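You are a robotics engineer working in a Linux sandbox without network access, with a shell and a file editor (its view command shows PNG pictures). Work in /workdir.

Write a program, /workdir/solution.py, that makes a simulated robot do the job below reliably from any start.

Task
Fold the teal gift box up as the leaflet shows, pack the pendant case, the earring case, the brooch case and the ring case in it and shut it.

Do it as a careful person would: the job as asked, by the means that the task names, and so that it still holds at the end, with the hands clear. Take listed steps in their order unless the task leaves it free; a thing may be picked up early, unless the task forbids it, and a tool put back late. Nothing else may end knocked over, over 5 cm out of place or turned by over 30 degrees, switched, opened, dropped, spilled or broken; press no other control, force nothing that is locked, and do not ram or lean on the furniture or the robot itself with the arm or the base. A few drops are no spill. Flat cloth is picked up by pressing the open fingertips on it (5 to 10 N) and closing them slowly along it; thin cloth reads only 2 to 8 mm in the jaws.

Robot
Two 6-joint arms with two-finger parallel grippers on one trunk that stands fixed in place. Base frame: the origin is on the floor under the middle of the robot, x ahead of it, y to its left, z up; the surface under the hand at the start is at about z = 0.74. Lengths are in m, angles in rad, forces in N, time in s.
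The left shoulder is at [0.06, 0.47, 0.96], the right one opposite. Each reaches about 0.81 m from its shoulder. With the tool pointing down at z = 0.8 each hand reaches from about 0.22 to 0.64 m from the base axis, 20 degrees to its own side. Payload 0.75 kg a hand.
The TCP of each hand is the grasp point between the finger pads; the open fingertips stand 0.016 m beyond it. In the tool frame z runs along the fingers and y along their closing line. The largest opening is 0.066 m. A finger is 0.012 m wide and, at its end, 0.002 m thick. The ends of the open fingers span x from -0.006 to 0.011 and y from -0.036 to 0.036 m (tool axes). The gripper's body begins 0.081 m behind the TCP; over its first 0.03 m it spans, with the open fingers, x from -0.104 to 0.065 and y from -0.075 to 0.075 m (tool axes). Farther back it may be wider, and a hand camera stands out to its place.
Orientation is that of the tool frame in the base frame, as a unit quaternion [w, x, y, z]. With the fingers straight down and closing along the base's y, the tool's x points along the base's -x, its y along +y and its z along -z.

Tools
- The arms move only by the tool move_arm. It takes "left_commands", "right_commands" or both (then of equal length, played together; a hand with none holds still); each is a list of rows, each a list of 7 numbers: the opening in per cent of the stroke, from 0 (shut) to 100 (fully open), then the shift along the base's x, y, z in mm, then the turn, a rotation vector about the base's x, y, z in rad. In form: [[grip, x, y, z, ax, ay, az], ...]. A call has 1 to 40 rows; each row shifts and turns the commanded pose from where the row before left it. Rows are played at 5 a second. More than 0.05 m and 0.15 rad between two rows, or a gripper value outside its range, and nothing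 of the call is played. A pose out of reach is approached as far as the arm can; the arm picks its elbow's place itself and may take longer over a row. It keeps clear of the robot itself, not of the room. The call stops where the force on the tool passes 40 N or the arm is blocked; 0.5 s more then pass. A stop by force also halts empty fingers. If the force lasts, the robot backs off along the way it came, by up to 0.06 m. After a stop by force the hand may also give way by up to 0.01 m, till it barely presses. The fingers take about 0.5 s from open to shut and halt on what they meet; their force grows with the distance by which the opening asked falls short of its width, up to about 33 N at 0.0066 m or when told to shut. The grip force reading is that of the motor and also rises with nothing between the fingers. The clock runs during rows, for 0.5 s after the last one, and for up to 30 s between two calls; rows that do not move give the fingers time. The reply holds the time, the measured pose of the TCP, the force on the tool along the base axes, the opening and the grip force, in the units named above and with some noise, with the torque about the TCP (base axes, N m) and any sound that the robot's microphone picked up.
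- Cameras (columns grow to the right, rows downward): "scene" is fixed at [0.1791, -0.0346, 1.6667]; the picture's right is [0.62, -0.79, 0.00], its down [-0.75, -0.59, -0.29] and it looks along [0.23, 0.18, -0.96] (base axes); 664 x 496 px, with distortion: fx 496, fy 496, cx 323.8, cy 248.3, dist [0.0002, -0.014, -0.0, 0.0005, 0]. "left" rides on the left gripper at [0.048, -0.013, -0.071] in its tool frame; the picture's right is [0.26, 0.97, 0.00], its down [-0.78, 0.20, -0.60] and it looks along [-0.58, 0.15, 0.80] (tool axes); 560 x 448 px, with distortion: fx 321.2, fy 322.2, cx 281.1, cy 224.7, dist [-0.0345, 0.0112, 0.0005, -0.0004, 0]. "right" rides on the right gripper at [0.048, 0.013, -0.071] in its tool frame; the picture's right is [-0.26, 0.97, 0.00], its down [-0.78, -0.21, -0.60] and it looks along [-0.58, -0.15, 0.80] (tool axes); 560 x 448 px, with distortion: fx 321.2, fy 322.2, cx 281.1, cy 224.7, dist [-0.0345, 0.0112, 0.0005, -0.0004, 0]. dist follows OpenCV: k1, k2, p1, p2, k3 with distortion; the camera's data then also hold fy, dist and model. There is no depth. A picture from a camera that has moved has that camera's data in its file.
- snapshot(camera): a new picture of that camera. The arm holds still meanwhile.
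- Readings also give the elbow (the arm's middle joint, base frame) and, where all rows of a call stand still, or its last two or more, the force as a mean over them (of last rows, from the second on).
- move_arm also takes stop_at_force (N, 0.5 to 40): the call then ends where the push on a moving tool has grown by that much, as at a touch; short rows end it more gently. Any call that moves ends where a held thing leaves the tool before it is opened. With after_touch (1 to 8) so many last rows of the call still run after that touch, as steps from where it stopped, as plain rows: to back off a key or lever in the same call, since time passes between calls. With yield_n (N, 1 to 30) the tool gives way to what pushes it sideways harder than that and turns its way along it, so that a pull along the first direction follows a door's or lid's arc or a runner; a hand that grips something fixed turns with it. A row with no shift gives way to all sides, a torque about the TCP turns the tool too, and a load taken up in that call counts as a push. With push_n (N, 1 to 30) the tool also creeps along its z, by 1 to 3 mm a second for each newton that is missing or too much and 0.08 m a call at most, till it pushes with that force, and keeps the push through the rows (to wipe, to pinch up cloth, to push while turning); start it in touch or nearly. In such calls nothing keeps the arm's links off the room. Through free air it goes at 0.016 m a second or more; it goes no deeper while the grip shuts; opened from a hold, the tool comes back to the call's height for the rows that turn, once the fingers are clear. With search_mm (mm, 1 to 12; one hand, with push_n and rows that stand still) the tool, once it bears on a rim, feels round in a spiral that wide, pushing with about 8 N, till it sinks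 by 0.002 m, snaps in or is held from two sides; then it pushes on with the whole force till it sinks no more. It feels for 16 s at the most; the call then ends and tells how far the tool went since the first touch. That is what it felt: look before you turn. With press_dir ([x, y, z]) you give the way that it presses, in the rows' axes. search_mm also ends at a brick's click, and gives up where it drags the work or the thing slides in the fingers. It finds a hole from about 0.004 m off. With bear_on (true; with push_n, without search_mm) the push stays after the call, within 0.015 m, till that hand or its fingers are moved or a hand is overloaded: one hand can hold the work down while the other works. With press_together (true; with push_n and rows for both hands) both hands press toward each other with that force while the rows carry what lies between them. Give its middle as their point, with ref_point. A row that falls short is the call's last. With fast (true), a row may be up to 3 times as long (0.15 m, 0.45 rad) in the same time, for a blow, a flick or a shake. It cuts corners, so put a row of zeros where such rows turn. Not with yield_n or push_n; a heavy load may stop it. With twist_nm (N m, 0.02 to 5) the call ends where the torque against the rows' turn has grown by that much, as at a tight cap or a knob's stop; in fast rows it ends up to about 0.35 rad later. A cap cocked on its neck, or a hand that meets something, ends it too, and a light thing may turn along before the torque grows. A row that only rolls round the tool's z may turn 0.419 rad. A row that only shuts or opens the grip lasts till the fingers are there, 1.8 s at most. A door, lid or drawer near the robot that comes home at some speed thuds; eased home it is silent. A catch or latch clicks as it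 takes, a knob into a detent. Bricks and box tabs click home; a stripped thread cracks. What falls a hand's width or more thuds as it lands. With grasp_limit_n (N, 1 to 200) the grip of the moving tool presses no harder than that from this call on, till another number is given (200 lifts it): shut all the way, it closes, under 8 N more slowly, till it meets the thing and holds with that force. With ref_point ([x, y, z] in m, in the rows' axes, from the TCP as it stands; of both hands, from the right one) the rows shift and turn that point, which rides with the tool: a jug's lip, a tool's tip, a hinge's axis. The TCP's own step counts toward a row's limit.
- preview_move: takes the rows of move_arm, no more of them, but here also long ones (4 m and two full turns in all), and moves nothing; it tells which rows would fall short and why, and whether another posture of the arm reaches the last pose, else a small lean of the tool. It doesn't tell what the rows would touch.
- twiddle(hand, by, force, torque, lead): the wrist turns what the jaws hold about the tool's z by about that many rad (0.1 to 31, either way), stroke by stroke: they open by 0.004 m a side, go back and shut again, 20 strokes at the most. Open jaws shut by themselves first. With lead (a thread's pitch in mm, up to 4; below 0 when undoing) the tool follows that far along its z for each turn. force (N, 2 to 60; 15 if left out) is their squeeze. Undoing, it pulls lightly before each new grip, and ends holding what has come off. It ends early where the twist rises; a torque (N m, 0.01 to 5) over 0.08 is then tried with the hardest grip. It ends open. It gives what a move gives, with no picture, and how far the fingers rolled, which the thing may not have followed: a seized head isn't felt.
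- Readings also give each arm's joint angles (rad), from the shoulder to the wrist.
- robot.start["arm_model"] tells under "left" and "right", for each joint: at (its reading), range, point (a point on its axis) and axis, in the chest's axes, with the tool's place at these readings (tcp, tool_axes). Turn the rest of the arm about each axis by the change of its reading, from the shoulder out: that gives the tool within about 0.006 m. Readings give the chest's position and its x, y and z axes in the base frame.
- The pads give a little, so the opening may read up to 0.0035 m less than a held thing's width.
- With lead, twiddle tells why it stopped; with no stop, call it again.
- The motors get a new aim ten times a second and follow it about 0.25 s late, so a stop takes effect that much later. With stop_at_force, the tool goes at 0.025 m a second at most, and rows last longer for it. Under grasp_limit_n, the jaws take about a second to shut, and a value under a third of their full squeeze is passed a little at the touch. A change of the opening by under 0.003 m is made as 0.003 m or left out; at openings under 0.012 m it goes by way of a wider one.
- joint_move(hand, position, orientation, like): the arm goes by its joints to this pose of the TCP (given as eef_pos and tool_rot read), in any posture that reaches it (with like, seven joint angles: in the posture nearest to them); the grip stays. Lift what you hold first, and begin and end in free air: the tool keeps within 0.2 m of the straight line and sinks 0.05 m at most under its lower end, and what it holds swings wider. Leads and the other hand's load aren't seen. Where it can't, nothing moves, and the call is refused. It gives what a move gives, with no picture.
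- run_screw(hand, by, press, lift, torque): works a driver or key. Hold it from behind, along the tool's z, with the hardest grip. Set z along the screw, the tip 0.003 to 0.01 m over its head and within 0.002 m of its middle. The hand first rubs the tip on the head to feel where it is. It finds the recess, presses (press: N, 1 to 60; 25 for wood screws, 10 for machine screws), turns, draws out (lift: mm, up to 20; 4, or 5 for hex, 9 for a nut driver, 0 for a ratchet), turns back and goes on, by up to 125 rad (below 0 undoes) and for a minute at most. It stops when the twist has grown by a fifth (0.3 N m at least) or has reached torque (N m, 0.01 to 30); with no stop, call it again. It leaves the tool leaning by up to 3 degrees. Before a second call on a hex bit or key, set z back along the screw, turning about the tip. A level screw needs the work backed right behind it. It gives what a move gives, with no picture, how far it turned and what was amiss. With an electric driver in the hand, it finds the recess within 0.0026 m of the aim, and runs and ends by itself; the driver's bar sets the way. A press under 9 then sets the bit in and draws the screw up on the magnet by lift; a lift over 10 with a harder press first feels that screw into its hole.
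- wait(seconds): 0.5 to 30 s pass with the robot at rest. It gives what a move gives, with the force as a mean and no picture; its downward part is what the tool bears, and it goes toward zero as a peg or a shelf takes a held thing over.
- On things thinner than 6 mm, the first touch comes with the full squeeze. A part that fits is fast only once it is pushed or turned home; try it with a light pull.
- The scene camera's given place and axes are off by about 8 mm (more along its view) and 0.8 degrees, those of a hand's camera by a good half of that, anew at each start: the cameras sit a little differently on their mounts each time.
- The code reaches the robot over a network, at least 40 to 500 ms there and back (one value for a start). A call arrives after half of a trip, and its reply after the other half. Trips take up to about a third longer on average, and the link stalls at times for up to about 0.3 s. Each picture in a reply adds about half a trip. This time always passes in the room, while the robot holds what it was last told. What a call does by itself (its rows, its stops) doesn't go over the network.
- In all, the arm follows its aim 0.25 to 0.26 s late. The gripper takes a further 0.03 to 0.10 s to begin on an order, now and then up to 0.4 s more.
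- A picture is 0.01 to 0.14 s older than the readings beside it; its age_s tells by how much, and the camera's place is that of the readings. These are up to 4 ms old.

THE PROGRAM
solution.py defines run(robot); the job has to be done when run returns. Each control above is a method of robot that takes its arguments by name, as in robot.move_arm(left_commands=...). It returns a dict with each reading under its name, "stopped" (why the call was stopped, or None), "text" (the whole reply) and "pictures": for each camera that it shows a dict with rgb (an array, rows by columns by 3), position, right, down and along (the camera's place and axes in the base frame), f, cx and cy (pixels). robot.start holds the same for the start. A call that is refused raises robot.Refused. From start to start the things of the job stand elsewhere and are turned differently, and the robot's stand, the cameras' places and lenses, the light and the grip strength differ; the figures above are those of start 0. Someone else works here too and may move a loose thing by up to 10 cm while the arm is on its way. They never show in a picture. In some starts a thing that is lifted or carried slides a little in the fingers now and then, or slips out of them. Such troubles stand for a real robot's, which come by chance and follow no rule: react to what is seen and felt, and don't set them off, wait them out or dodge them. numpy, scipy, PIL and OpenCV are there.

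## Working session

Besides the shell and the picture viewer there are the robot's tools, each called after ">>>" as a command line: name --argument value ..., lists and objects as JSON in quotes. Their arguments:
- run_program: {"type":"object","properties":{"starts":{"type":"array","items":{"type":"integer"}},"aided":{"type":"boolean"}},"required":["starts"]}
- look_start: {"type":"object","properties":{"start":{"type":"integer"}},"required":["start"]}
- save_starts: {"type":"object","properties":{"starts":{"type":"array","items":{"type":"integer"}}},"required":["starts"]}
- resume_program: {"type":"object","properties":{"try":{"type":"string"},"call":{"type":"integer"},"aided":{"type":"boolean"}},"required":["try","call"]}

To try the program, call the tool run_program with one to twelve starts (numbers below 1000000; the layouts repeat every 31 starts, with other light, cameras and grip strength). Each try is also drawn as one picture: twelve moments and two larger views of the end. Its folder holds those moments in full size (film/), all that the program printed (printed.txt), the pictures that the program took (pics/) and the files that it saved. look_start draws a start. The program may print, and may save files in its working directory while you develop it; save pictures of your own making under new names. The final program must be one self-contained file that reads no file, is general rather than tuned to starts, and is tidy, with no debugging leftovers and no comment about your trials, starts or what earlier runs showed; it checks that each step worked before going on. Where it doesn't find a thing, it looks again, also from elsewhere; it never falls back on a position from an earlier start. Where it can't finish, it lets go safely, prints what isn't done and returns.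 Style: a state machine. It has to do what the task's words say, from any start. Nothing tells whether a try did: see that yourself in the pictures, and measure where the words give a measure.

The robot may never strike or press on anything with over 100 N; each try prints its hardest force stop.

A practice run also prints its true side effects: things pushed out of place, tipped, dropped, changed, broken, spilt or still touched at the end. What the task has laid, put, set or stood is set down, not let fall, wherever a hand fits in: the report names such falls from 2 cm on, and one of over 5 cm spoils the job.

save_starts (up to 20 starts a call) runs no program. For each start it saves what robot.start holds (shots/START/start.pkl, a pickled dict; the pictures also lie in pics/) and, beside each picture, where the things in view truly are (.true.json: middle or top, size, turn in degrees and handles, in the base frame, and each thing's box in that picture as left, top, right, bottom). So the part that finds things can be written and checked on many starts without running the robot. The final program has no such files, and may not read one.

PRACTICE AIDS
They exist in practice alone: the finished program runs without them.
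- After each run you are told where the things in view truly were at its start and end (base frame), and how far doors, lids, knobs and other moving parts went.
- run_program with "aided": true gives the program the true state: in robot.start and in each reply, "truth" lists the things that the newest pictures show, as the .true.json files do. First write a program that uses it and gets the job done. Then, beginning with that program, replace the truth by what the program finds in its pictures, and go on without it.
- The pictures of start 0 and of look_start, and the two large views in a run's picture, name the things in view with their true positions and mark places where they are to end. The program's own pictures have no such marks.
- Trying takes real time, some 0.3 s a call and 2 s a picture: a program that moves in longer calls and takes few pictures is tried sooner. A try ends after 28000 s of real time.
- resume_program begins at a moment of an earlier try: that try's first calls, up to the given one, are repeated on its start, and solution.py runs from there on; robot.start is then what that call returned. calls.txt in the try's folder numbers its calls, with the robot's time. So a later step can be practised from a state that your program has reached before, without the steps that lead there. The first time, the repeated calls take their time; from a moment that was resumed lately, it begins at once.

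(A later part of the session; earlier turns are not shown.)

```bash
cd /workdir; cat src/d_plan.py src/e_acts.py
```

```text
# ---------------------------------------------------------------- room for the hands

class Hull:
    """A convex piece of the hand as half-spaces, with points along its edges."""

    def __init__(self, corners, spacing):
        hull = ConvexHull(corners)
        planes = np.unique(hull.equations.round(6), axis=0)
        self.normals, self.offsets = planes[:, :3], -planes[:, 3]
        on = abs(corners @ self.normals.T - self.offsets) < 1e-5
        self.points = np.concatenate([
            np.linspace(corners[i], corners[j], int(np.linalg.norm(corners[i] - corners[j]) / spacing) + 2)
            for i, j in combinations(hull.vertices, 2) if (on[i] & on[j]).sum() >= 2])

    def distance(self, points):
        return (points @ self.normals.T - self.offsets).max(axis=1)


FINGERS = {s: Hull(finger_hull(s, 0.0), 4 * MM) for s in (1, -1)}
PALM_HULLS = [Hull(part, 15 * MM) for part in PALM]
PALM_POINTS = np.concatenate([hull.points for hull in PALM_HULLS])
BODY_X, BODY_Z = 0.185, 0.91               # the robot's own platform reaches this far and this high


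def finger_points(opening):
    return np.concatenate([FINGERS[s].points + s * opening / 2 * EY for s in (1, -1)])


def finger_distance(points, opening):
    return np.minimum(*(FINGERS[s].distance(points - s * opening / 2 * EY) for s in (1, -1)))


def palm_distance(points):
    return np.min([hull.distance(points) for hull in PALM_HULLS], axis=0)


class Shape:
    """The blank in one state of folding, for distances to it."""

    def __init__(self, floor, angles):
        self.frames = panel_frames(floor, angles)
        self.solids = [solid for solid in SOLIDS if solid.teal[0]]
        self.edges = [carry(self.frames[s.panel], np.r_[s.points[1::4], s.points[2::4], s.vertices]) for s in self.solids]

    def clearance(self, pose, opening, touched=()):
        """The least gap from the hand to the blank; the fingers may touch the named panels."""
        back, least = inverse(pose), np.inf
        fingers, palm = carry(pose, finger_points(opening)), carry(pose, PALM_POINTS)
        for solid, edge in zip(self.solids, self.edges):
            local, free = carry(back, edge), solid.panel in touched
            hand = carry(inverse(self.frames[solid.panel]), palm if free else np.r_[palm, fingers])
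            least = min(least, (hand @ solid.normals.T - solid.offsets).max(axis=1).min(), palm_distance(local).min(),
                        np.inf if free else finger_distance(local, opening).min())
        return least


def room_clearance(pose, opening):
    """The least gap from the palm to the table and from the hand to the robot's platform."""
    palm = carry(pose, PALM_POINTS)
    hand = np.r_[palm, carry(pose, finger_points(opening)[::3])]
    return min(palm[:, 2].min() - TABLE_Z - 0.025, np.maximum(hand[:, 0] - BODY_X, hand[:, 2] - BODY_Z).min())


def hands_clearance(pose, opening, other, other_opening):
    """The least gap between the two hands."""
    least = np.inf
    for (a, a_opening), (b, b_opening) in permutations([(pose, opening), (other, other_opening)]):
        points = carry(inverse(b) @ a, np.r_[PALM_POINTS, finger_points(a_opening)[::3]])
        least = min(least, palm_distance(points).min(), finger_distance(points, b_opening).min())
    return least


# ---------------------------------------------------------------- strokes
# Poses of a stroke are given in the box frame, so that they follow the box when it is seen to have moved.

def fold_frame(crease, angles):
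    """A crease's own axes in the box frame: x out along the unfolded panel, y toward its inner face, z the hinge."""
    panel = PANELS[crease]
    own = frame(np.c_[np.cross(EZ, panel.axis), EZ, panel.axis], panel.pivot)
    return panel_frames(np.eye(4), angles)[panel.parent] @ own


def fork(point, opening, finger, lean, pitch, flip):
    """A pose in a fold frame, closing across the hinge, with the outer (+1) or inner (-1) fingertip at a point.

    The hand leans outward by `lean` and along the hinge by `pitch`; `flip` turns it half round.
    """
    across = np.array([np.cos(lean), -np.sin(lean), 0])
    along = -np.cos(pitch) * np.array([np.sin(lean), np.cos(lean), 0]) - np.sin(pitch) * EZ
    pose = tool_pose(point, along, flip * across, TIP + flip * finger * opening / 2 * EY)
    return shifted(pose, 5 * MM * abs(pose[1, 0]) * EY)


def seated(pose, points, angle, length, span=(-1, 1)):
    """The pose moved square to a panel (at this angle in its fold frame) till these tool points just touch its back."""
    radial, inward = np.array([np.cos(angle), np.sin(angle), 0]), np.array([-np.sin(angle), np.cos(angle), 0])
    spots = carry(pose, points)
    over = (spots @ radial < length) & (spots[:, 2] > span[0]) & (spots[:, 2] < span[1])
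    return shifted(pose, -inward * ((spots[over] @ inward).max() + CARD / 2)) if over.any() else pose


LENGTH = {"side": 40.1 * MM, "wing": 32.2 * MM, "flap": 31.5 * MM, "inner": 39.4 * MM}


def length_of(crease):
    return LENGTH[crease.split()[-1]]


def radial(angle):
    return np.array([np.cos(angle), np.sin(angle), 0.0])


def edge_at(length, angle, u):
    """Where the back of a panel ends, in its fold frame."""
    return length * radial(angle) + CARD / 2 * radial(angle - np.pi / 2) + u * EZ


FORK = 0.03                                # the opening at which one finger works alone


def lift_keys(crease, angles, end, u, pitch, flip, inside=0.02, force=20.0):
    """One finger stands on the blank, the other takes a flat panel by its edge; tilting the hand raises the edge."""
    length, base = length_of(crease), fold_frame(crease, angles)
    stand = np.array([-min(inside, STROKE - length - 5 * MM), CARD / 2, u])

    def key(angle, spare=0.0, height=0.0, push=0.0):
        reach = edge_at(length, angle, u) + 0.5 * MM * radial(angle + np.pi / 2) - stand
        width = min(np.linalg.norm(reach) + spare, STROKE)
        pose = fork(stand + height * EY, width, -1, -np.arctan2(reach[1], reach[0]), pitch, flip)
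        return Key(base @ pose, width, -push * EZ, {**angles, crease: angle})

    return ([key(0, 4.5 * MM, 30 * MM), key(0, 4.5 * MM, 6 * MM), key(0, 4.5 * MM), key(0, 4.5 * MM, push=force),
             key(0, push=force)] + [key(angle, push=force) for angle in np.linspace(0, end, 7)[1:]]
            + [key(end, STROKE, push=0.7 * force), key(end, STROKE), key(end, STROKE, 30 * MM)])


def sweep_keys(crease, angles, end, u, lean, pitch, flip):
    """The outer finger gets behind a raised edge and carries the panel round to the end angle."""
    length, start, keys = length_of(crease), angles[crease], []
    base, slope = fold_frame(crease, angles), np.pi / 2 - lean - 5 * DEG
    for angle in np.linspace(start, end, int((end - start) / (11 * DEG)) + 2):
        edge, way = edge_at(length, angle, u), max(angle, slope)
        overlap = min(0.3 * length, (edge[1] - MM - 2 * MM * np.sin(lean)) / np.sin(way)) if angle < slope else 0.3 * length
        pose = fork(edge - overlap * radial(way), FORK, 1, lean, pitch, flip)
        if angle > slope:
            pose = seated(pose, FINGERS[flip].points + flip * FORK / 2 * EY, angle, length)
        push = 5 * min(1, (angle - start) / (30 * DEG)) * radial(angle + np.pi / 2)
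        keys.append(Key(base @ pose, FORK, base[:3, :3] @ push, {**angles, crease: angle}))
    beside = shifted(keys[0].pose, 8 * MM * base[:3, 0])
    return [Key(shifted(beside, 25 * MM * EZ), FORK, angles=angles), Key(beside, FORK, angles=angles)] + keys


def ear_keys(ear, angles, lean, pitch, flip):
    """One finger carries an ear round its hinge and pinches it back against the side; the other stays outside."""
    base, start, opening, keys = fold_frame(ear, angles), angles[ear], 0.046, []
    up = np.sign(base[2, 2])
    foot = carry(inverse(base), PANELS[PANELS[ear].parent].pivot)[2]
    rot = turn(up * pitch * EY) @ turn(-up * lean * EX)
    along, across = rot @ (-up * EZ), rot @ EY
    span = sorted((foot, foot + up * 38 * MM))

    def pose_at(point, width, finger):
        return tool_pose(point + (foot + up * 23 * MM) * EZ, along, flip * across, TIP + flip * finger * width / 2 * EY)

    for angle in np.linspace(start, 125 * DEG, 10):
        pose = seated(pose_at(0.026 * radial(angle), opening, 1), FINGERS[flip].points + flip * opening / 2 * EY, angle,
                      0.046, span)
        keys.append(Key(base @ pose, opening, angles={**angles, ear: angle}))
    reach = 0.026 * np.cos(125 * DEG) - 4 * MM
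    for width in (0.032, 0.008):
        keys.append(Key(base @ pose_at(np.array([reach, -CARD / 2, 0]), width, -1), width, angles=keys[-1].angles))
    beside = shifted(keys[0].pose, -7 * MM * base[:3, 1])
    return [Key(shifted(beside, 30 * MM * EZ), opening, angles=angles), Key(beside, opening, angles=angles)] + keys


def hold_poses(rig, side, spots):
    """Poses in the box frame in which a shut hand presses on one of these spots, best first."""
    box, chain, found = rig.belief.box(), rig.hands[side].chain, []
    for spot in spots:
        point = carry(box, spot)
        home = np.arctan2(*(chain.shoulder - point)[1::-1])
        for lean, veer in [(0, 0)] + list(product((20, 35, 50), (0, -40, 40, -80, 80))):
            way = turn((home + veer * DEG) * EZ)
            for spin in (0, 90, 180, 270):
                rot = way @ turn(lean * DEG * EY) @ turn(spin * DEG * EZ) @ DOWN
                low = min(finger_points(0.0), key=lambda p: rot[2] @ p)
                pose = frame(rot, point - rot @ (TIP if lean == 0 else low))
                room = min(chain.room(chain.joints(shifted(pose, z * EZ))) for z in (-0.01, 0.05))
                if room > 0.08 and room_clearance(pose, 0.0) > 0:
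                    found.append((min(room, 0.4) - lean / 250, inverse(box) @ pose))
    return [pose for _, pose in sorted(found, key=lambda entry: -entry[0])]


Plan = namedtuple("Plan", "side keys holder hold")
OTHER = {"left": "right", "right": "left"}


def plan_stroke(rig, options, touched, spots=(), sides=("left", "right")):
    """Of (cost, keys) options, the best that one arm can play while the other, if spots are given, holds."""
    box, ranked, holds = rig.belief.box(), [], {}
    for (cost, keys), side in product(options, sides):
        chain, sample = rig.hands[side].chain, keys[::3] + keys[-1:]
        path = [chain.joints(box @ key.pose) for key in sample]
        room = min(map(chain.room, path))
        if room > 0.08 and abs(np.diff(path, axis=0)).max() < 1.5:
            ranked.append((cost - min(room, 0.4), side, keys, sample))
    for _, side, keys, sample in sorted(ranked, key=lambda entry: entry[0]):
        if min(room_clearance(box @ key.pose, key.opening) for key in sample) < 0:
            continue
        shapes = [Shape(np.eye(4), key.angles) for key in sample]
        if any(shape.clearance(key.pose, key.opening, touched) < 3 * MM for shape, key in zip(shapes, sample)):
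            continue
        if not spots:
            return Plan(side, keys, None, None)
        holder = OTHER[side]
        if holder not in holds:
            flat = [name for name in PANELS if shapes[0].frames[name][2, 2] > 0.995]
            holds[holder] = [pose for pose in hold_poses(rig, holder, spots)
                             if all(shape.clearance(pose, 0.0, flat) > 5 * MM for shape in shapes)]
        for hold in holds[holder]:
            if all(hands_clearance(key.pose, key.opening, hold, 0.0) > 0.03 for key in sample):
                return Plan(side, keys, holder, hold)
    return None


# ---------------------------------------------------------------- looking at the box

SIGHT = {"left": unit([-0.72, 0.15, 0.68]), "right": unit([-0.72, -0.15, 0.68])}    # clear of the fingers, tool axes
LENS = np.array([0.048, 0.0, -0.071])


def view_poses(rig, side, target, distances, leans=(0, 25, 45)):
    """(pose, joints) from which this hand's camera sees a point, with room all round the hand."""
    chain, found = rig.hands[side].chain, []
    shape = Shape(rig.belief.box(), rig.belief.angles())
    home = np.arctan2(*(chain.shoulder - target)[1::-1])
    for distance, lean, veer, spin in product(distances, leans, (0, -60, 60), range(0, 360, 60)):
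        if lean or not veer:
            rot = (turn((home + veer * DEG) * EZ) @ turn(lean * DEG * EY) @ turn(spin * DEG * EZ) @ turn(40 * DEG * EY)
                   @ DOWN)
            pose = frame(rot, target - rot @ (LENS + distance * SIGHT[side]))
            q = chain.joints(pose)
            if (chain.room(q) > 0.15 and pose[2, 3] > TABLE_Z + 0.09 and room_clearance(pose, STROKE) > 0.02
                    and shape.clearance(pose, STROKE) > 0.02):
                found.append((pose, q))
    return found


def parking(side):
    sign = 1 if side == "left" else -1
    return frame(turn(-sign * 0.3 * EZ) @ DOWN, (0.32, sign * 0.42, TABLE_Z + 0.17))


def park(rig, *sides):
    tracks = {side: rig.route(side, parking(side)) for side in sides if gap(rig.aim(side), parking(side))[0] > 0.01}
    if tracks:
        rig.play(tracks)


def make_way(rig, side, *poses):
    """Park the other hand if it is near any of these poses or the way there."""
    other, path = OTHER[side], [rig.aim(side), *poses]
    spots = [between(a, b, share) for a, b in zip(path, path[1:]) for share in (0.33, 0.67, 1)]
    if min(hands_clearance(shifted(spot, z * EZ), STROKE, rig.aim(other), STROKE) for spot in spots for z in (0, 0.08)) < 0.05:
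        park(rig, other)


def look(rig, camera, creases=()):
    """Take a picture and bring the box's estimate up to date. Returns the edge counts, or None if it is not seen."""
    belief, picture = rig.belief, rig.picture(camera)
    counts = belief.try_fit(picture)
    for reach in ((0.025, 15 * DEG), (0.125, 45 * DEG)):
        if counts is None:
            mean, cov = belief.mean.copy(), belief.cov.copy()
            belief.search([picture], reach, creases)
            counts = belief.try_fit(picture)
            if counts is None:
                belief.mean, belief.cov = mean, cov
    rig.latest = picture
    return counts


def survey(rig, side, count):
    """Look at the blank from postures as unlike as can be, which shows the arm's own errors."""
    views = view_poses(rig, side, rig.belief.box()[:3, 3], (0.22, 0.30))
    taken = [rig.hands[side].q]
    chosen = []
    for _ in range(min(count, len(views))):
        pose, q = max(views, key=lambda view: min(np.linalg.norm((view[1] - q) * (2, 2, 2, 1, 1.5, 0.6)) for q in taken))
        taken.append(q)
        chosen.append((pose, q))
    while chosen:
        pose, _ = chosen.pop(int(np.argmin([abs(q - rig.hands[side].q).max() for _, q in chosen])))
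        make_way(rig, side, pose)
        rig.travel(side, pose, STROKE, height=0.11)
        look(rig, side)
        yield


# ---------------------------------------------------------------- folding

def set_after(angle):
    """The angle that a crease springs back to after it was bent this far."""
    return max(0.0, 0.58 * (angle - 11 * DEG))


def bend_for(rest):
    return min(rest / 0.58 + 11 * DEG, 178 * DEG)


def press(rig, side, hold, force=12.0):
    """Put the shut fingers on the blank and bear down on it."""
    pose = rig.belief.box() @ hold
    make_way(rig, side, pose)
    rig.travel(side, shifted(pose, 10 * MM * EZ), 0.0, approach=-0.03 * EZ)
    rig.move(side, pose, Key(pose, 0.0, -force * EZ), speed=0.03)
    rig.belief.loosen("place", [3 * MM, 3 * MM, 0.01])


def follow(rig, side, keys, speed=0.05, **options):
    box = rig.belief.box()
    return rig.move(side, *[Key(box @ key.pose, key.opening, box[:3, :3] @ key.push) for key in keys], speed=speed,
                    **options)
```

```bash
cd /workdir; cat dev.py ex.py e8.py tv.py L mk.sh
```

```text
# ======================================================= dev harness
import pickle, os, time
np.set_printoptions(precision=1, suppress=True, linewidth=220)
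def say(*a):
    open('log.txt', 'a').write(' '.join(str(x) for x in a) + '\n')
SHORT = {'left side': 'Ls', 'right side': 'Rs', 'left front ear': 'LF', 'right front ear': 'RF', 'left back ear': 'LB', 'right back ear': 'RB',
         'front wall': 'fr', 'wall top': 'top', 'inner wall': 'in', 'back wall': 'bk', 'lid': 'lid', 'left lid wing': 'Lw', 'right lid wing': 'Rw', 'lid flap': 'flap'}
MINE = {'front wall': 'front', 'wall top': 'top', 'inner wall': 'inner', 'back wall': 'back', 'lid flap': 'flap', 'left lid wing': 'left wing', 'right lid wing': 'right wing'}
class Recorder:
    def __init__(s, robot):
        s.r = robot; s.start = robot.start; s.Refused = robot.Refused; s.n = 0; s.calls = []; s.truth = {}; s.fresh = set(); s.note(robot.start); s.last = robot.start
    def note(s, r):
        if r.get('truth'):
            t = r['truth']; t = t['things'] if isinstance(t, dict) else t
            s.fresh = {x['name'] for x in t}
            for x in t: s.truth[x['name']] = x
    def __getattr__(s, name):
        f = getattr(s.r, name)
        def call(**kw):
            s.n += 1
            r = f(**kw); s.note(r)
            if 'clock' in r: s.last = r
            ex = [l for l in r['text'].split('\n') if not l.startswith(('stops so far', 'clock', 'left_', 'right_', 'chest', 'left joints', 'right joints'))]
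            if name != 'snapshot' and (r.get('stopped') or ex): say('   !', s.n, name, r.get('stopped') or '', ex)
            s.calls.append((s.n, name, kw, {k: v for k, v in r.items() if k not in ('pictures', 'text')}))
            return r
        return call
def tstate(rig, names=None):
    R = rig.robot; o = []
    b = R.truth.get('teal gift box')
    if b: o.append('box %.0f %.0f %.0f y%.0f t%s%s' % (*np.array(b['centre']) * 1000, b['yaw'], b['tilt'], '' if 'teal gift box' in R.fresh else '?'))
    for k, v in SHORT.items():
        t = R.truth.get('teal gift box ' + k)
        if t and (abs(t['now']) > 0.4 if names is None else v in names): o.append('%s %.0f%s' % (v, t['now'], '' if 'teal gift box ' + k in R.fresh else '?'))
    return ' '.join(o)
def st(rig, side, tag='', at=None, names=None):
    h = rig.hands[side]; inv = inverse(rig.belief.box()); at = TIP if at is None else at
    p = carry(inv @ rig.pose(side), at) * 1000; a = carry(inv @ rig.aim(side), at) * 1000
    say('%3d %s %s tip' % (rig.robot.n, tag, side[0]), p, 'miss', p - a, 'F', inv[:3, :3] @ h.force, 'w %.1f' % (h.width * 1000), 'g', rig.robot.last[side + '_gripper_force'], '|', tstate(rig, names))
def overlay(rig, p, name, scale=1):
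    B = rig.belief
    im = np.ascontiguousarray(p.rgb[..., ::-1].clip(0, 255).astype(np.uint8)); im = cv2.resize(im, None, fx=scale, fy=scale, interpolation=cv2.INTER_CUBIC)
    px, ac, _, _ = B.box_edges(p, B.hidden_by_robot(p, B.camera(p), 7))
    if len(px):
        off, ok = p.falling_edges(p.teal, px, ac, np.full(len(px), 2.5), 4)
        for u, o, k in zip(px, off, ok): cv2.circle(im, tuple(np.round(((u + 0.5) * scale - 0.5) * 16).astype(int)), 12, (0, 255, 255) if k and abs(o) < 1.3 else (0, 0, 255), -1, shift=4)
    cv2.imwrite(name + '.png', im)
def checkpoint(rig, name, extra=None):
    B = rig.belief
    pickle.dump(dict(n=rig.robot.n, mean=B.mean, cov=B.cov, hands={s: {k: v for k, v in vars(h).items() if k != 'chain'} for s, h in rig.hands.items()}, truth=rig.robot.truth, extra=extra), open('ck_%s.pkl' % name, 'wb'))
    say('== checkpoint', name, 'call', rig.robot.n)
def restore(rig, path):
    c = pickle.load(open(path, 'rb')); rig.robot.n = c['n']; rig.belief.mean, rig.belief.cov = c['mean'], c['cov']
    for s, h in rig.hands.items(): vars(h).update(c['hands'][s])
    rig.robot.truth = {**c['truth'], **rig.robot.truth}
    return c['extra']
def run(robot):
    import traceback
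    rig = Rig(Recorder(robot))
    try: test(rig)
    except Exception: say(traceback.format_exc()); print(traceback.format_exc()[-600:])
    pickle.dump(rig.robot.calls, open('calls.pkl', 'wb'))
def bp(rig, x, y, z): return carry(rig.belief.box(), np.array([x, y, z]) * MM)
def bv(rig, *v): return rig.belief.box()[:3, :3] @ np.array(v, float)
def tot(r): return '%d/%d' % tuple(np.sum(list(r.values()), 0)) if r else 'FAIL'
def shot(rig, cam, tag):
    p = rig.picture(cam); cv2.imwrite('s_%s.png' % tag, p.rgb[..., ::-1].clip(0, 255).astype(np.uint8)); return p
def sync(rig):
    for k in SHORT:
        t = rig.robot.truth.get('teal gift box ' + k)
        if t: rig.belief.guess(MINE.get(k, k), t['now'] * DEG, 3 * DEG)
def bstate(rig):
    B = rig.belief
    return 'box %.0f %.0f y%.1f ' % tuple(B['place'] * (1000, 1000, 1 / DEG)) + ' '.join('%s %.0f~%.0f' % (v, B.angle(MINE.get(k, k)) / DEG, B.spread(MINE.get(k, k))[0] / DEG) for k, v in SHORT.items() if abs(B.angle(MINE.get(k, k))) > 2 * DEG)
_look = look
def look(rig, camera, *a, **k):
    r = _look(rig, camera, *a, **k); overlay(rig, rig.latest, 'o%03d' % rig.robot.n)
    say('%3d  look' % rig.robot.n, camera[0], tot(r), bstate(rig), '|', tstate(rig)); return r
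def begin(rig):
    B = rig.belief; R = rig.robot
    P = {c: rig.picture(c, R.start) for c in R.start['pictures']}
    pl, sc = find_blank(B, P.values()); B.guess('place', pl, [0.02, 0.02, 0.06])
    say([B.fit_tips(P[h]) for h in ('left', 'right')], [tot(B.try_fit(P[c])) for c in ('left', 'scene', 'right')])
    for s in ('left', 'right'): rig.anchor(s)
    for s in ('right', 'left'):
        for _ in survey(rig, s, 5): pass
def both(rig, P, keys, speed, N=20):
    box = rig.belief.box(); R = box[:3, :3]
    t = rig.track(P.side, [Key(box @ k.pose, k.opening, R @ k.push) for k in keys], speed)
    h = rig.hands[P.holder]
    return rig.play({P.side: t, P.holder: [(h.goal, 0.0, -N * EZ - 0.6 * r[2] * (1, 1, 0)) for r in t]})
def unhold(rig, s):
    rig.move(s, rig.aim(s), shifted(rig.aim(s), 0.06 * EZ)); rig.belief.loosen('place', [2 * MM, 2 * MM, 0.01])
def lift1(rig, c, end=50 * DEG, us=(0, -35, 35), F=12, sides=('left', 'right'), inside=0.02, N=20.0):
    B = rig.belief; A = B.angles()
    opts = [(abs(p) / 50 + abs(u - us[0]) / 500, lift_keys(c, A, end, u * MM, p * DEG, f, inside, N)) for u in us for p in (0, -15, 15, -30, 30) for f in (1, -1)]
    P = plan_stroke(rig, opts, [n for n in PANELS if abs(A.get(n, 0)) < 5 * DEG], sides=sides); K = P.keys; s = P.side
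    say('plan', c, s, K[3].pose[:3, 2], K[3].pose[:3, 3] * 1000)
    make_way(rig, s, B.box() @ K[0].pose)
    rig.travel(s, B.box() @ K[0].pose, K[0].opening); look(rig, s)
    follow(rig, s, K[1:5], 0.025)
    rig.grip(s, 0.0, grasp_limit_n=F); st(rig, s, 'shut')
    follow(rig, s, [k._replace(opening=0.0) for k in K[5:11]], 0.02); st(rig, s, 'up')
    rig.hands[s].opening = rig.hands[s].width
    follow(rig, s, K[11:], 0.04, grasp_limit_n=200)
    B.loosen("place", [6 * MM, 6 * MM, 0.03]); B.guess(c, set_after(end), 8 * DEG); look(rig, s, [c])
def sweep(rig, c, spots, end=172 * DEG, us=(0, -30, 30), touched=(), N=15, keep=False):
    B = rig.belief; A = B.angles(); opts = []
    for u, l, p, f in product(us, (20, 35), (-30, -15, 0, 15, 30), (1, -1)):
        opts.append((abs(p) / 100 + abs(u - us[0]) / 500, sweep_keys(c, A, end, u * MM, l * DEG, p * DEG, f)))
    P = plan_stroke(rig, opts, [c, *touched], spots); K = P.keys; s = P.side; n = len(K)
    say('plan', c, s, K[3].pose[:3, 2], K[3].pose[:3, 3] * 1000, P.hold[:3, 3] * 1000, P.hold[:3, 2])
    press(rig, P.holder, P.hold, N); st(rig, P.holder, 'hold')
    rig.travel(s, B.box() @ K[0].pose, K[0].opening); look(rig, s)
    for part in (K[1:6], K[6:n - 7], K[n - 7:n - 5], K[n - 5:n - 3], K[n - 3:]):
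        both(rig, P, part, 0.03, N); st(rig, s, 'to %.0f' % (part[-1].angles[c] / DEG))
    shot(rig, 'scene', c[0] + 'over')
    back = [k._replace(push=NO_PUSH) for k in K[:1:-1] if k.angles[c] > set_after(end) - 20 * DEG]
    both(rig, P, back, 0.08, N); st(rig, s, 'back')
    rig.move(s, shifted(rig.aim(s), 0.05 * EZ)); B.guess(c, set_after(end), 8 * DEG); B.loosen('place', [2 * MM, 2 * MM, 0.01]); look(rig, s, [c])
    unhold(rig, P.holder)
FLOOR = [np.array([x, y, 3]) * MM for x in (0, -30, 30) for y in (0, -35, 35)]
def fold_ear(rig, c, spots, F=10, held=None):
    B = rig.belief; A = B.angles(); opts = []
    for l, p, f in product((-10, 5, 20), (-30, -15, 0, 15, 30), (1, -1)):
        opts.append((abs(p) / 100 + abs(l - 5) / 100, ear_keys(c, A, l * DEG, p * DEG, f)))
    P = plan_stroke(rig, opts, [c, PANELS[c].parent], spots); K = P.keys; s = P.side
    say('plan', c, s, K[3].pose[:3, 2], K[3].pose[:3, 3] * 1000, P.hold[:3, 3] * 1000, P.hold[:3, 2])
    make_way(rig, P.holder, B.box() @ P.hold)
    press(rig, P.holder, P.hold, 10)
    rig.travel(s, B.box() @ K[0].pose, K[0].opening); look(rig, s)
    for part in (K[1:7], K[7:12], K[12:13]):
        follow(rig, s, part, 0.04); st(rig, s, 'to %.0f' % (part[-1].angles[c] / DEG))
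    follow(rig, s, K[13:], 0.02, grasp_limit_n=F); rig.grip(s, 0.0); st(rig, s, 'pinch'); shot(rig, s, 'pinch')
    rig.hands[s].opening = rig.hands[s].width
    follow(rig, s, K[12:6:-1], 0.06, grasp_limit_n=200); st(rig, s, 'back')
    rig.move(s, shifted(rig.aim(s), 0.05 * EZ)); B.guess(c, 80 * DEG, 8 * DEG); B.loosen(PANELS[c].parent, 3 * DEG); B.loosen('place', [2 * MM, 2 * MM, 0.01]); look(rig, s, [c])
    unhold(rig, P.holder)
def test(rig):
    restore(rig, '/workdir/runs/025_start14/ck_r.pkl'); sync(rig)
    for c in ('left front ear', 'left back ear', 'right front ear', 'right back ear'):
        y = 1 if 'front' in c else -1
        fold_ear(rig, c, [np.array([x, y * v, 3]) * MM for x in (0, -40, 40) for v in (40, 85)])
    checkpoint(rig, 'ears'); park(rig, 'left', 'right'); look(rig, 'scene')
import pickle, time, json, glob
for f in sorted(glob.glob('/workdir/src/[a-z]_*.py')): exec(compile(open(f).read(),f,'exec'))
np.set_printoptions(precision=2,suppress=True,linewidth=200)
def readq(B,r):
    J={}
    for h in ('left','right'):
        w,x,y,z=r[h+'_tool_rot']; J[h]=B.chains[h].joints(frame(Rotation.from_quat([x,y,z,w]).as_matrix(),r[h+'_eef_pos']))
    return J,{h:r[h+'_gripper_width'] for h in J}
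class Fake:
    def __init__(s,i=0):
        import lib; s.start=lib.start(i)
def fakerig(x,y,yaw):
    rig=Rig(Fake()); rig.belief.guess('place',(x,y,yaw*DEG),0.001); return rig
#!/bin/bash
d=$(ls -d /workdir/runs/*/ | tail -1); echo $d; cat $d/log.txt | cut -c1-${1:-200}
#!/bin/bash
cd /workdir; cat src/[a-z]_*.py dev.py "$@" > solution.py; python3 -m py_compile solution.py
```

```bash
cd /workdir; cat src/b_vision.py
```

```text
# ---------------------------------------------------------------- pictures

class Picture:
    """A picture with the lens distortion taken out, and the arm's joints when it was taken."""

    def __init__(self, camera, data, joints, openings):
        self.camera, self.joints, self.openings = camera, joints, openings
        self.focal = np.array([data["f"], data.get("fy", data["f"])])
        self.centre = np.array([data["cx"], data["cy"]])
        axes = Rotation.from_matrix(np.array([data["right"], data["down"], data["along"]], float).T)
        self.given = frame(axes.as_matrix(), data["position"])
        lens = np.array([[self.focal[0], 0, self.centre[0]], [0, self.focal[1], self.centre[1]], [0, 0, 1]])
        self.height, self.width = data["rgb"].shape[:2]
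        maps = cv2.initUndistortRectifyMap(lens, np.array(data.get("dist", np.zeros(5)), float), None, lens,
                                           (self.width, self.height), cv2.CV_32FC1)
        rgb = cv2.remap(np.asarray(data["rgb"], np.float32), *maps, cv2.INTER_LINEAR, borderMode=cv2.BORDER_REPLICATE)
        self.rgb = cv2.GaussianBlur(rgb, (0, 0), 0.7)
        red, green, blue = np.moveaxis(self.rgb, 2, 0)
        self.teal = green - 1.1 * red - np.maximum(0, blue - 1.15 * green)
        self.is_teal = (green > 1.45 * red + 4) & (green > 0.78 * blue) & (blue > 0.6 * green)

    def pixels(self, pose, points):
        """Where points fall in the picture from this camera pose, and their depths."""
        local = carry(inverse(pose), points)
        return local[:, :2] / np.maximum(local[:, 2:], 1e-3) * self.focal + self.centre, local[:, 2]

    def rays(self, pose, pixels):
        """Directions through pixels, scaled to a depth of one."""
        return np.c_[(pixels - self.centre) / self.focal, np.ones(len(pixels))] @ pose[:3, :3].T

    def inside(self, pixels, margin=3):
        return ((pixels > margin) & (pixels < (self.width - 1 - margin, self.height - 1 - margin))).all(axis=1)

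    def at(self, image, pixels):
        index = np.clip(np.round(pixels), 0, (self.width - 1, self.height - 1)).astype(int)
        return image[index[..., 1], index[..., 0]]

    def slopes(self, pose, points, across):
        """How far each point's pixel moves along `across` per metre that the point moves."""
        local = carry(inverse(pose), points)
        weighed = across * self.focal / local[:, 2:]
        return np.c_[weighed, -(weighed * local[:, :2]).sum(axis=1) / local[:, 2]] @ pose[:3, :3].T

    def falling_edges(self, image, pixels, across, reach, least):
        """Where the image falls most steeply along `across`, near each pixel, and if it does at all."""
        steps = np.arange(-np.ceil(reach.max()) - 1.5, np.ceil(reach.max()) + 1.6, 0.5)
        spots = pixels[:, None] + steps[None, :, None] * across[:, None]
        profile = map_coordinates(image, [spots[..., 1], spots[..., 0]], order=1, mode="nearest")
        fall, steps = profile[:, :-4] - profile[:, 4:], steps[2:-2]
        peak = (fall[:, 1:-1] >= fall[:, :-2]) & (fall[:, 1:-1] > fall[:, 2:])
        off = abs(steps[1:-1]) / reach[:, None]
        merit = np.where(peak & (off <= 1), np.sqrt(np.maximum(fall[:, 1:-1], 0)) * (1 - 0.6 * off), 0)
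        best, row = merit.argmax(axis=1) + 1, np.arange(len(pixels))
        before, top, after = fall[row, best - 1], fall[row, best], fall[row, best + 1]
        offset = steps[best] + 0.25 * np.clip((before - after) / np.minimum(before - 2 * top + after, -1e-3), -1, 1)
        return offset, (merit.max(axis=1) > 0) & (top > least)


# ---------------------------------------------------------------- what is believed of the world

class Belief:
    """A joint estimate of the arms' and cameras' errors and of the box's place and creases."""

    MOUNT = np.array([0.003, 0.003, 0.007] + [0.006] * 3)
    SCENE = np.array([0.01] * 3 + [0.015] * 3)
    COARSE = 6                                 # pixels to one cell of a silhouette
    JITTER = np.array([0.0002] * 3 + [0.001] * 3)
    # Lines on a fingertip's outline: a point, a direction, a length and the way into the finger.
    TIP_LINES = [((1.0, -0.05, 16.0), (1, 0.006, 0), 6, (0, 0.7, -0.7)),
                 ((-1.48, 0.0, 14.0), (-0.346, 0.092, -1), 14, (0.7, 0.7, 0)),
                 ((9.26, 2.24, 14.0), (0.21, 0.41, -1), 14, (-0.7, -0.7, 0))]

    def __init__(self):
        self.chains = {side: Chain(side) for side in ("left", "right")}
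        blocks = [("left", Chain.ERRORS), ("right", Chain.ERRORS), ("left camera", self.MOUNT),
                  ("right camera", self.MOUNT), ("scene camera", self.SCENE), ("jitter", self.JITTER),
                  ("place", [0.02, 0.02, 0.1]), ("lift", [1e-4, 3e-4, 3e-4]), ("creases", [1e-3] * len(CREASES))]
        ends = np.cumsum([len(spread) for _, spread in blocks])
        self.part = {name: np.arange(end - len(spread), end) for (name, spread), end in zip(blocks, ends)}
        self.part.update({name: self.part["creases"][i:i + 1] for i, name in enumerate(CREASES)})
        self.mean = np.zeros(ends[-1])
        self.cov = np.diag(np.concatenate([spread for _, spread in blocks]) ** 2)

    def __getitem__(self, name):
        return self.mean[self.part[name]]

    def angle(self, name):
        return float(self[name][0])

    def spread(self, name):
        return np.sqrt(np.diag(self.cov)[self.part[name]])

    def guess(self, name, value, spread):
        """Forget what was known of one part."""
        index = self.part[name]
        self.cov[index, :] = self.cov[:, index] = 0
        self.mean[index], self.cov[index, index] = value, np.square(spread)

    def loosen(self, name, spread):
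        self.cov[self.part[name], self.part[name]] += np.square(spread)

    def box(self):
        (x, y, yaw), (z, pitch, roll) = self["place"], self["lift"]
        return frame(turn([pitch, roll, 0]) @ turn(yaw * EZ), (x, y, TABLE_Z + z))

    def angles(self):
        return dict(zip(CREASES, self["creases"]))

    def frames(self):
        return panel_frames(self.box(), self.angles())

    def tool(self, side, q):
        return self.chains[side].pose(q, self[side])

    def camera(self, picture):
        pose, side = picture.given, picture.camera
        error, jitter = self[side + " camera"], self["jitter"]
        if side != "scene":
            q = picture.joints[side]
            pose = self.tool(side, q) @ inverse(self.chains[side].pose(q)) @ pose
        return pose @ frame(turn(error[3:] + jitter[3:]), error[:3] + jitter[:3])

    def _twists(self, pose_of, names):
        """How a pose moves with each of these parts: rows of (shift at the origin, turn)."""
        twists, base = np.zeros((len(self.mean), 6)), inverse(pose_of())
        for i in np.concatenate([self.part[name] for name in names]):
            self.mean[i] += 1e-6
            step = (pose_of() @ base - np.eye(4)) / 1e-6
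            self.mean[i] -= 1e-6
            twists[i] = (*step[:3, 3], step[2, 1], step[0, 2], step[1, 0])
        return twists

    def hidden_by_robot(self, picture, pose, margin):
        """The pixels that the hands and arms may cover."""
        mask = np.zeros((picture.height, picture.width), np.uint8)
        for side, q in picture.joints.items():
            tool, _, points = self.chains[side].links(q, self[side])
            hulls = [carry(tool, finger_hull(s, picture.openings[side])) for s in (1, -1)]
            if side != picture.camera:
                cube = block(-35, 35, -35, 35, -35, 35)
                hulls += [carry(tool, part) for part in PALM]
                hulls += [np.r_[points[i] + cube, points[i + 1] + cube] for i in (1, 2)]
            for hull in hulls:
                dense = (hull[:, None, None] + np.linspace(0, 1, 5)[:, None] * (hull - hull[:, None])[:, :, None])
                pixels, depth = picture.pixels(pose, dense.reshape(-1, 3))
                if (depth > 0.012).sum() > 2:
                    outline = cv2.convexHull(np.clip(pixels[depth > 0.012], -9000, 9000).astype(np.int32))
                    cv2.fillConvexPoly(mask, outline, 1)
        return cv2.dilate(mask, np.ones((2 * margin + 1,) * 2, np.uint8)) > 0

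    def box_edges(self, picture, hidden):
        """The borders of teal that should show in a picture, and how they move with the estimate."""
        pose, frames = self.camera(picture), self.frames()
        points = np.concatenate([carry(frames[s.panel], s.points) for s in SOLIDS])
        tangents = np.concatenate([s.tangents @ frames[s.panel][:3, :3].T for s in SOLIDS])
        owners = np.concatenate([[s.panel] * len(s.points) for s in SOLIDS])
        pixels, depth = picture.pixels(pose, points)
        keep = np.flatnonzero((depth > 0.02) & picture.inside(pixels) & ~picture.at(hidden, pixels))
        points, owners, pixels, depth = points[keep], owners[keep], pixels[keep], depth[keep]
        along = picture.pixels(pose, points + MM * tangents[keep])[0] - pixels + 1e-9
        across = unit(along[:, ::-1] * (1, -1))
        (near, behind), (far, ahead) = (cast(frames, pose[:3, 3], picture.rays(pose, pixels + s * across))
                                        for s in (-0.3, 0.3))
        nearest = np.minimum(near, far)
        keep = (behind != ahead) & (abs(nearest - depth) < 2.5 * MM)
        across[ahead] *= -1
        points, owners, pixels, across = points[keep], owners[keep], pixels[keep], across[keep]
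        slopes = picture.slopes(pose, points, across)
        screws = np.c_[slopes, np.cross(points, slopes)]
        moving = ["jitter", picture.camera + " camera"] + [picture.camera] * (picture.camera != "scene")
        twists = self._twists(self.box, ["place", "lift"]) - self._twists(lambda: self.camera(picture), moving)
        jacobian = screws @ twists.T
        for name in CREASES:
            hinge = frames[name]
            axis, pivot = hinge[:3, :3] @ PANELS[name].axis, carry(hinge, PANELS[name].pivot)
            borne = np.isin(owners, [other for other in CREASES if name in hinged_on(other)])
            jacobian[:, self.part[name][0]] = borne * (screws @ np.r_[np.cross(pivot, axis), axis])
        return pixels, across, jacobian, owners

    def tip_edges(self, picture):
        """The outline of the camera's own fingertips, in the form that box_edges gives."""
        side, pose = picture.camera, self.camera(picture)
        tool = self.tool(side, picture.joints[side])
        rows = []
        for s in (1, -1):
            flip, root = np.array([1, s, 1]), s * picture.openings[side] / 2 * EY
            for start, way, length, inward in self.TIP_LINES:
                for step in np.linspace(0, length, 8):
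                    point = root + (start + step * unit(way)) * flip * MM
                    rows.append([point, point + unit(way) * flip * MM, point + np.array(inward) * flip * MM])
        points = carry(tool, rows)
        pixels, ahead, within = (picture.pixels(pose, points[:, i])[0] for i in range(3))
        across = unit((ahead - pixels)[:, ::-1] * (1, -1))
        across *= np.sign(((within - pixels) * across).sum(axis=1))[:, None]
        slopes = picture.slopes(pose, points[:, 0], across)
        twists = self._twists(lambda: self.camera(picture), [side + " camera"])
        return pixels, across, -np.c_[slopes, np.cross(points[:, 0], slopes)] @ twists.T, np.full(len(pixels), "tips")

    def _fit(self, picture, image, edges, least, noise, rounds):
        """Pull the estimate onto the picture's edges. Returns owner and miss, in px, of each edge point."""
        prior, known = self.mean.copy(), np.linalg.inv(self.cov)
        doubt, information = self.cov, known
        for i in range(rounds):
            pixels, across, jacobian, owners = edges()
            if len(pixels) < 8:
                self.mean = prior
                return owners, np.full(len(owners), np.inf)
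            sway = np.sqrt(np.einsum("ij,jk,ik->i", jacobian, self.cov, jacobian)) * 0.6 ** i
            sway = np.maximum(sway, np.sqrt(np.einsum("ij,jk,ik->i", jacobian, doubt, jacobian)))
            reach = np.clip(2.5 * sway + 2, 2.5, 35)
            offset, found = picture.falling_edges(image, pixels, across, reach, least)
            step = np.zeros(len(prior))
            for softness in (0.6, 0.4, 0.25, 0.2):
                miss = (offset - jacobian @ step) / np.maximum(softness * reach, 0.6)
                weight = found / (1 + miss ** 2) ** 1.5 / (noise * np.maximum(1, reach / 6)) ** 2
                information = known + jacobian.T @ (jacobian * weight[:, None])
                step = np.linalg.solve(information, jacobian.T @ (weight * offset) + known @ (prior - self.mean))
            self.mean = self.mean + step
            doubt = np.linalg.inv(information)
        self.cov = (doubt + doubt.T) / 2
        return owners, np.where(found, abs(offset - jacobian @ step), np.inf)

    def fit_tips(self, picture):
        """Learn from the fingertips how the hand's camera sits. Returns the share of them found."""
        self.guess("jitter", 0, self.JITTER)
        light = picture.rgb.max(axis=2)
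        finger = np.percentile(light[picture.height // 2:], 20)
        light = 40 * np.log(np.minimum(light, 2.5 * finger + 25) + 10)
        _, miss = self._fit(picture, light, lambda: self.tip_edges(picture), 4, 1.0, 8)
        return np.mean(miss < 1.2)

    def fit_box(self, picture, rounds=8):
        """Learn from the box's edges. Returns for each panel how many edge points fit and were due."""
        self.guess("jitter", 0, self.JITTER)
        hidden = self.hidden_by_robot(picture, self.camera(picture), 7)
        level = np.median(picture.teal[picture.is_teal]) if picture.is_teal.any() else 30
        owners, miss = self._fit(picture, picture.teal, lambda: self.box_edges(picture, hidden), 0.12 * level, 0.9,
                                 rounds)
        return {name: (int((miss[owners == name] < 1.3).sum()), int((owners == name).sum())) for name in PANELS}

    def outline_score(self, looks, place, angles):
        """How well the blank's silhouette covers the teal of some pictures and nothing else."""
        frames = panel_frames(frame(turn(place[2] * EZ), (*place[:2], TABLE_Z)), angles)
        corners = np.concatenate([carry(frames[s.panel], s.vertices[len(s.corners):]) for s in SOLIDS])
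        score = 0.0
        for picture, pose, evidence in looks:
            pixels = np.clip(picture.pixels(pose, corners)[0], -4000, 4000) * (16 / self.COARSE) - 7
            mask = np.zeros(evidence.shape, np.uint8)
            for polygon in np.split(pixels.astype(np.int32), OUTLINE_ENDS):
                cv2.fillConvexPoly(mask, polygon, 1, shift=4)
            score += cv2.mean(evidence, mask)[0] * cv2.countNonZero(mask)
        return score

    def search(self, pictures, reach, creases=()):
        """Find a box that is too far from the estimate for its edges to be told apart."""
        looks = []
        for picture in pictures:
            pose = self.camera(picture)
            evidence = np.where(picture.is_teal, 1.0, -1.0) * ~self.hidden_by_robot(picture, pose, 4)
            looks.append((picture, pose, cv2.resize(evidence, None, fx=1 / self.COARSE, fy=1 / self.COARSE,
                                                    interpolation=cv2.INTER_AREA)))

        def score(state):
            return self.outline_score(looks, state[:3], {**self.angles(), **dict(zip(creases, state[3:]))})

        now = np.r_[self["place"], [self.angle(name) for name in creases]]
        steps = np.r_[0.025, 0.025, 15 * DEG, [20 * DEG] * len(creases)]
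        counts = np.round(np.array([reach[0], reach[0], reach[1]]) / steps[:3]).astype(int)
        grid = [now + steps * np.r_[cell, np.zeros(len(creases))] for cell in product(*(range(-n, n + 1) for n in counts))]
        ends = []
        for state in sorted(grid, key=score)[-3:]:
            best = score(state)
            for size in (1, 0.5, 0.25, 0.12):
                for _ in range(8):
                    value, trial = max(((score(state + move), tuple(state + move))
                                        for move in np.r_[np.diag(steps), -np.diag(steps)] * size))
                    if value <= best:
                        break
                    best, state = value, np.array(trial)
            ends.append((best, tuple(state)))
        state = max(ends)[1]
        self.guess("place", state[:3], [0.006, 0.006, 0.04])
        for name, angle in zip(creases, state[3:]):
            self.guess(name, angle, 6 * DEG)

    def try_fit(self, picture, least=0.7):
        """Fit the box's edges, but learn nothing from a picture that does not agree. Returns the counts or None."""
        mean, cov = self.mean.copy(), self.cov.copy()
        counts = self.fit_box(picture)
        good, due = np.sum(list(counts.values()), axis=0)
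        if good >= max(25, least * due):
            return counts
        self.mean, self.cov = mean, cov
        return None

    def touched(self, side, q, point, height):
        """Learn that a point of the tool frame was at this height."""
        twists = self._twists(lambda: self.tool(side, q), [side])
        spot = carry(self.tool(side, q), point)
        row = twists @ np.r_[EZ, np.cross(spot, EZ)]
        gain = self.cov @ row / (row @ self.cov @ row + (0.4 * MM) ** 2)
        self.mean = self.mean + gain * (height - spot[2])
        self.cov = self.cov - np.outer(gain, row @ self.cov)


def find_blank(belief, pictures):
    """The flat blank's place (x, y, yaw) from the teal in some pictures, and how well it fits (0 to 1)."""
    cell = 5 * MM
    xs, ys = np.meshgrid(np.arange(-0.1, 0.95, cell), np.arange(-0.5, 0.8, cell))
    ground = np.c_[xs.ravel(), ys.ravel(), np.full(xs.size, TABLE_Z + CARD)]
    votes, looks = np.zeros(xs.size), np.zeros(xs.size)
    for picture in pictures:
        pose = belief.camera(picture)
        pixels, depth = picture.pixels(pose, ground)
        teal = picture.at(picture.is_teal, pixels)
        dark = picture.at(picture.rgb.max(axis=2), pixels) < 0.45 * np.percentile(picture.rgb.max(axis=2), 75)
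        seen = (depth > 0.05) & picture.inside(pixels) & (teal | ~dark)
        seen &= ~picture.at(belief.hidden_by_robot(picture, pose, 4), pixels)
        votes += seen * np.where(teal, 1.0, -1.0)
        looks += seen
    evidence = (votes / np.maximum(looks, 1)).reshape(xs.shape).astype(np.float32)
    half, best = 58, (-np.inf, None)
    for yaw in np.arange(0, 360, 3) * DEG:
        shape = np.zeros((2 * half + 1,) * 2, np.uint8)
        for solid in SOLIDS:
            corners = solid.corners @ turn(yaw * EZ)[:2, :2].T / cell + half
            cv2.fillConvexPoly(shape, np.round(corners * 16).astype(np.int32), 1, shift=4)
        template = 2.0 * shape - cv2.dilate(shape, np.ones((5, 5), np.uint8))
        match = cv2.matchTemplate(evidence, template.astype(np.float32), cv2.TM_CCORR) / abs(template).sum()
        row, column = np.unravel_index(match.argmax(), match.shape)
        if match[row, column] > best[0]:
            best = match[row, column], np.array([xs[0, column + half], ys[row + half, 0], wrap(yaw)])
    return best[1], best[0]
```

```bash
cd /workdir; ls runs/025_start14 runs/025_start14/film runs/026*; ls start0/pics; cat runs/025_start14/log.txt | cut -c1-200
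```

```text
runs/025_start14:
calls.pkl
calls.txt
ck_l.pkl
ck_lifted.pkl
ck_r.pkl
film
film.png
log.txt
o030.png
o035.png
o037.png
o042.png
o047.png
o058.png
o064.png
o073.png
pics
printed.txt
s_lover.png
s_rover.png
solution.py

runs/025_start14/film:
00_83s.png
01_92s.png
02_105s.png
03_114s.png
04_122s.png
05_141s.png
06_149s.png
07_168s.png
08_170s.png
09_185s.png
10_204s.png
11_210s.png

runs/026_start14:
calls.pkl
calls.txt
film
film.png
log.txt
printed.txt
solution.py
000_left.json
000_left.png
000_right.json
000_right.png
000_scene.json
000_scene.png
plan left side left [ 0.  0. -1.] [-99.4   4.   17.6]
 30  look l 119/121 box 374 111 y-55.3  | box 374 113 741 y-55 t0
 32 shut l tip [-97.5  -0.3   1.8] miss [-1.1 -0.3  0. ] F [-5.1 -2.4 21.2] w 57.7 g 9.4 | box 374 114 741 y-55 t0
 33 up l tip [-91.8  -0.8  17.1] miss [-2.1 -0.8 -0.2] F [-11.8  -0.9  20.3] w 50.7 g 8.7 | box 374 114 741 y-55 t0 Ls 49
 35  look l 104/105 box 379 109 y-55.1 Ls 19~1 | box 378 109 741 y-55 t0 Ls 20
plan right side left [-0.  0. -1.] [ 99.4 -39.   17.6]
 37  look l 71/79 box 379 108 y-55.1 Ls 19~1 | box 378 109 741 y-55 t0 Ls 20?
 39 shut l tip [ 96.9 -34.4   1.2] miss [ 0.4  0.6 -0.5] F [10.9  0.7  7.9] w 59.9 g 9.9 | box 379 108 741 y-55 t0 Ls 20 Rs 1
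 40 up l tip [ 82.3 -33.3   7.7] miss [-7.4  1.7 -9.6] F [ 3.7 -0.5  3.2] w 16.5 g 0.0 | box 381 106 741 y-54 t0 Ls 20 Rs 7
 42  look l 66/73 box 378 110 y-55.4 Ls 19~1 Rs 6~1 | box 378 113 742 y-55 t0 Ls 20 Rs 7
== checkpoint lifted call 42
plan left side left [ 0.3 -0.3 -0.9] [-107.6    8.    29.4] [ 56.3 -44.2  17.3] [-0.5  0.3 -0.8]
 45 hold r tip [ 47.  -43.7   3.5] miss [ 0.6  0.1 -0.6] F [ 4.6 -9.9 16.3] w 0.0 g 26.1 | box 378 113 741 y-55 t0 Ls 20 Rs 7
 47  look l 67/68 box 378 112 y-55.0 Ls 20~0 Rs 6~1 | box 378 113 741 y-55 t0 Ls 20 Rs 7
 48 to 52 l tip [-92.8   2.7  26.3] miss [ 0.3  2.7 -1.4] F [-3.7  0.3 -6.5] w 30.2 g 2.2 | box 379 114 742 y-55 t0 Ls 51 Rs 7
 49 to 96 l tip [-72.4   3.5  35. ] miss [-0.9  3.5 -1. ] F [-9.1 -0.6  0.6] w 30.2 g 1.8 | box 379 114 741 y-56 t0 Ls 90 Rs 7
 50 to 117 l tip [-61.1   3.3  33. ] miss [-0.   3.3 -0.6] F [-9.6 -0.4  1.1] w 30.2 g 2.2 | box 379 114 741 y-56 t0 Ls 115 Rs 7
 51 to 139 l tip [-53.    3.5  27.7] miss [-0.8  3.5  0.2] F [-11.5   0.1   7.3] w 30.2 g 2.4 | box 379 114 741 y-56 t0 Ls 136 Rs 7 LB -2
   ! 52 move_arm stopped in row 3 (left hand): the force on the tool passed its limit at 40 N (the readings are from after the stop); the commanded pose is now the measured one ['stopped in row 3 (lef
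 54 to 172 l tip [-49.2   3.6  24.4] miss [-0.1 -0.1  0.4] F [-3.8  0.1  7. ] w 30.0 g 1.5 | box 380 113 741 y-56 t0 Ls 146 Rs 7 LB -28
 56 back l tip [-80.5  -0.6  34.7] miss [ 1.4 -0.6  0.4] F [ 4.6  0.8 -2.9] w 29.7 g 0.0 | box 381 112 741 y-56 t0 Ls 82 Rs 7 LF -12 LB -12
 58  look l 107/123 box 383 111 y-56.2 Ls 82~1 Rs 6~0 | box 381 112 741 y-56 t0 Ls 82 Rs 7 LF -12 LB -12
== checkpoint l call 59
plan right side right [-0.6  0.3 -0.8] [115.8 -30.3  26.8] [-51.   43.9  19. ] [ 0. -0. -1.]
 62 hold l tip [-50.1  38.8   3.3] miss [-0.1 -1.2  0.3] F [-1.5 -0.4 18. ] w 0.0 g 26.1 | box 381 111 741 y-56 t0 Ls 82 Rs 7 LF -12 LB -12
 64  look r 108/114 box 380 109 y-56.4 Ls 82~1 Rs 6~0 | box 381 111 741 y-56 t0 Ls 82 Rs 7 LF -12 LB -12
 65 to 37 r tip [109.1 -27.9  22.5] miss [10.   2.1 -2.6] F [ 6.8 -1.2 -4.5] w 31.1 g 3.6 | box 381 111 741 y-56 t0 Ls 82 Rs 23 LF -12 LB -12
 66 to 99 r tip [ 72.1 -29.3  40.8] miss [0.4 0.7 1.5] F [ 6.7 -6.4  4.1] w 30.2 g 1.0 | box 380 112 741 y-56 t0 Ls 82 Rs 96 LF -12? LB -12
 67 to 120 r tip [ 62.1 -29.2  37.7] miss [0.2 0.8 1.2] F [ 5.  -5.8  5.3] w 30.2 g 1.0 | box 380 112 741 y-56 t0 Ls 82 Rs 117 LF -12? LB -12
 68 to 141 r tip [ 54.6 -29.3  32.9] miss [1.  0.7 2.5] F [ 5.2 -5.3  5.7] w 30.0 g 0.1 | box 380 112 741 y-56 t0 Ls 82 Rs 134 LF -12? LB -12
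 69 to 172 r tip [ 51.5 -28.5  29.4] miss [ 4.8  1.5 11.9] F [ 10.5 -18.1  20.4] w 29.4 g 0.0 | box 380 112 741 y-56 t0 Ls 82 Rs 143 LF -12? RF -16 LB -12 RB -16
 71 back r tip [ 80.6 -30.5  37.7] miss [-1.1 -0.5 -0.6] F [-1.3  8.  -3.4] w 30.0 g 0.2 | box 381 112 741 y-56 t0 Ls 82 Rs 79 LF -12? RF -10 LB -12 RB -10
 73  look r 82/107 box 381 109 y-56.4 Ls 82~0 Rs 78~1 | box 381 112 741 y-56 t0 Ls 82 Rs 77 LF -12 RF -10 LB -12 RB -10
== checkpoint r call 74
```

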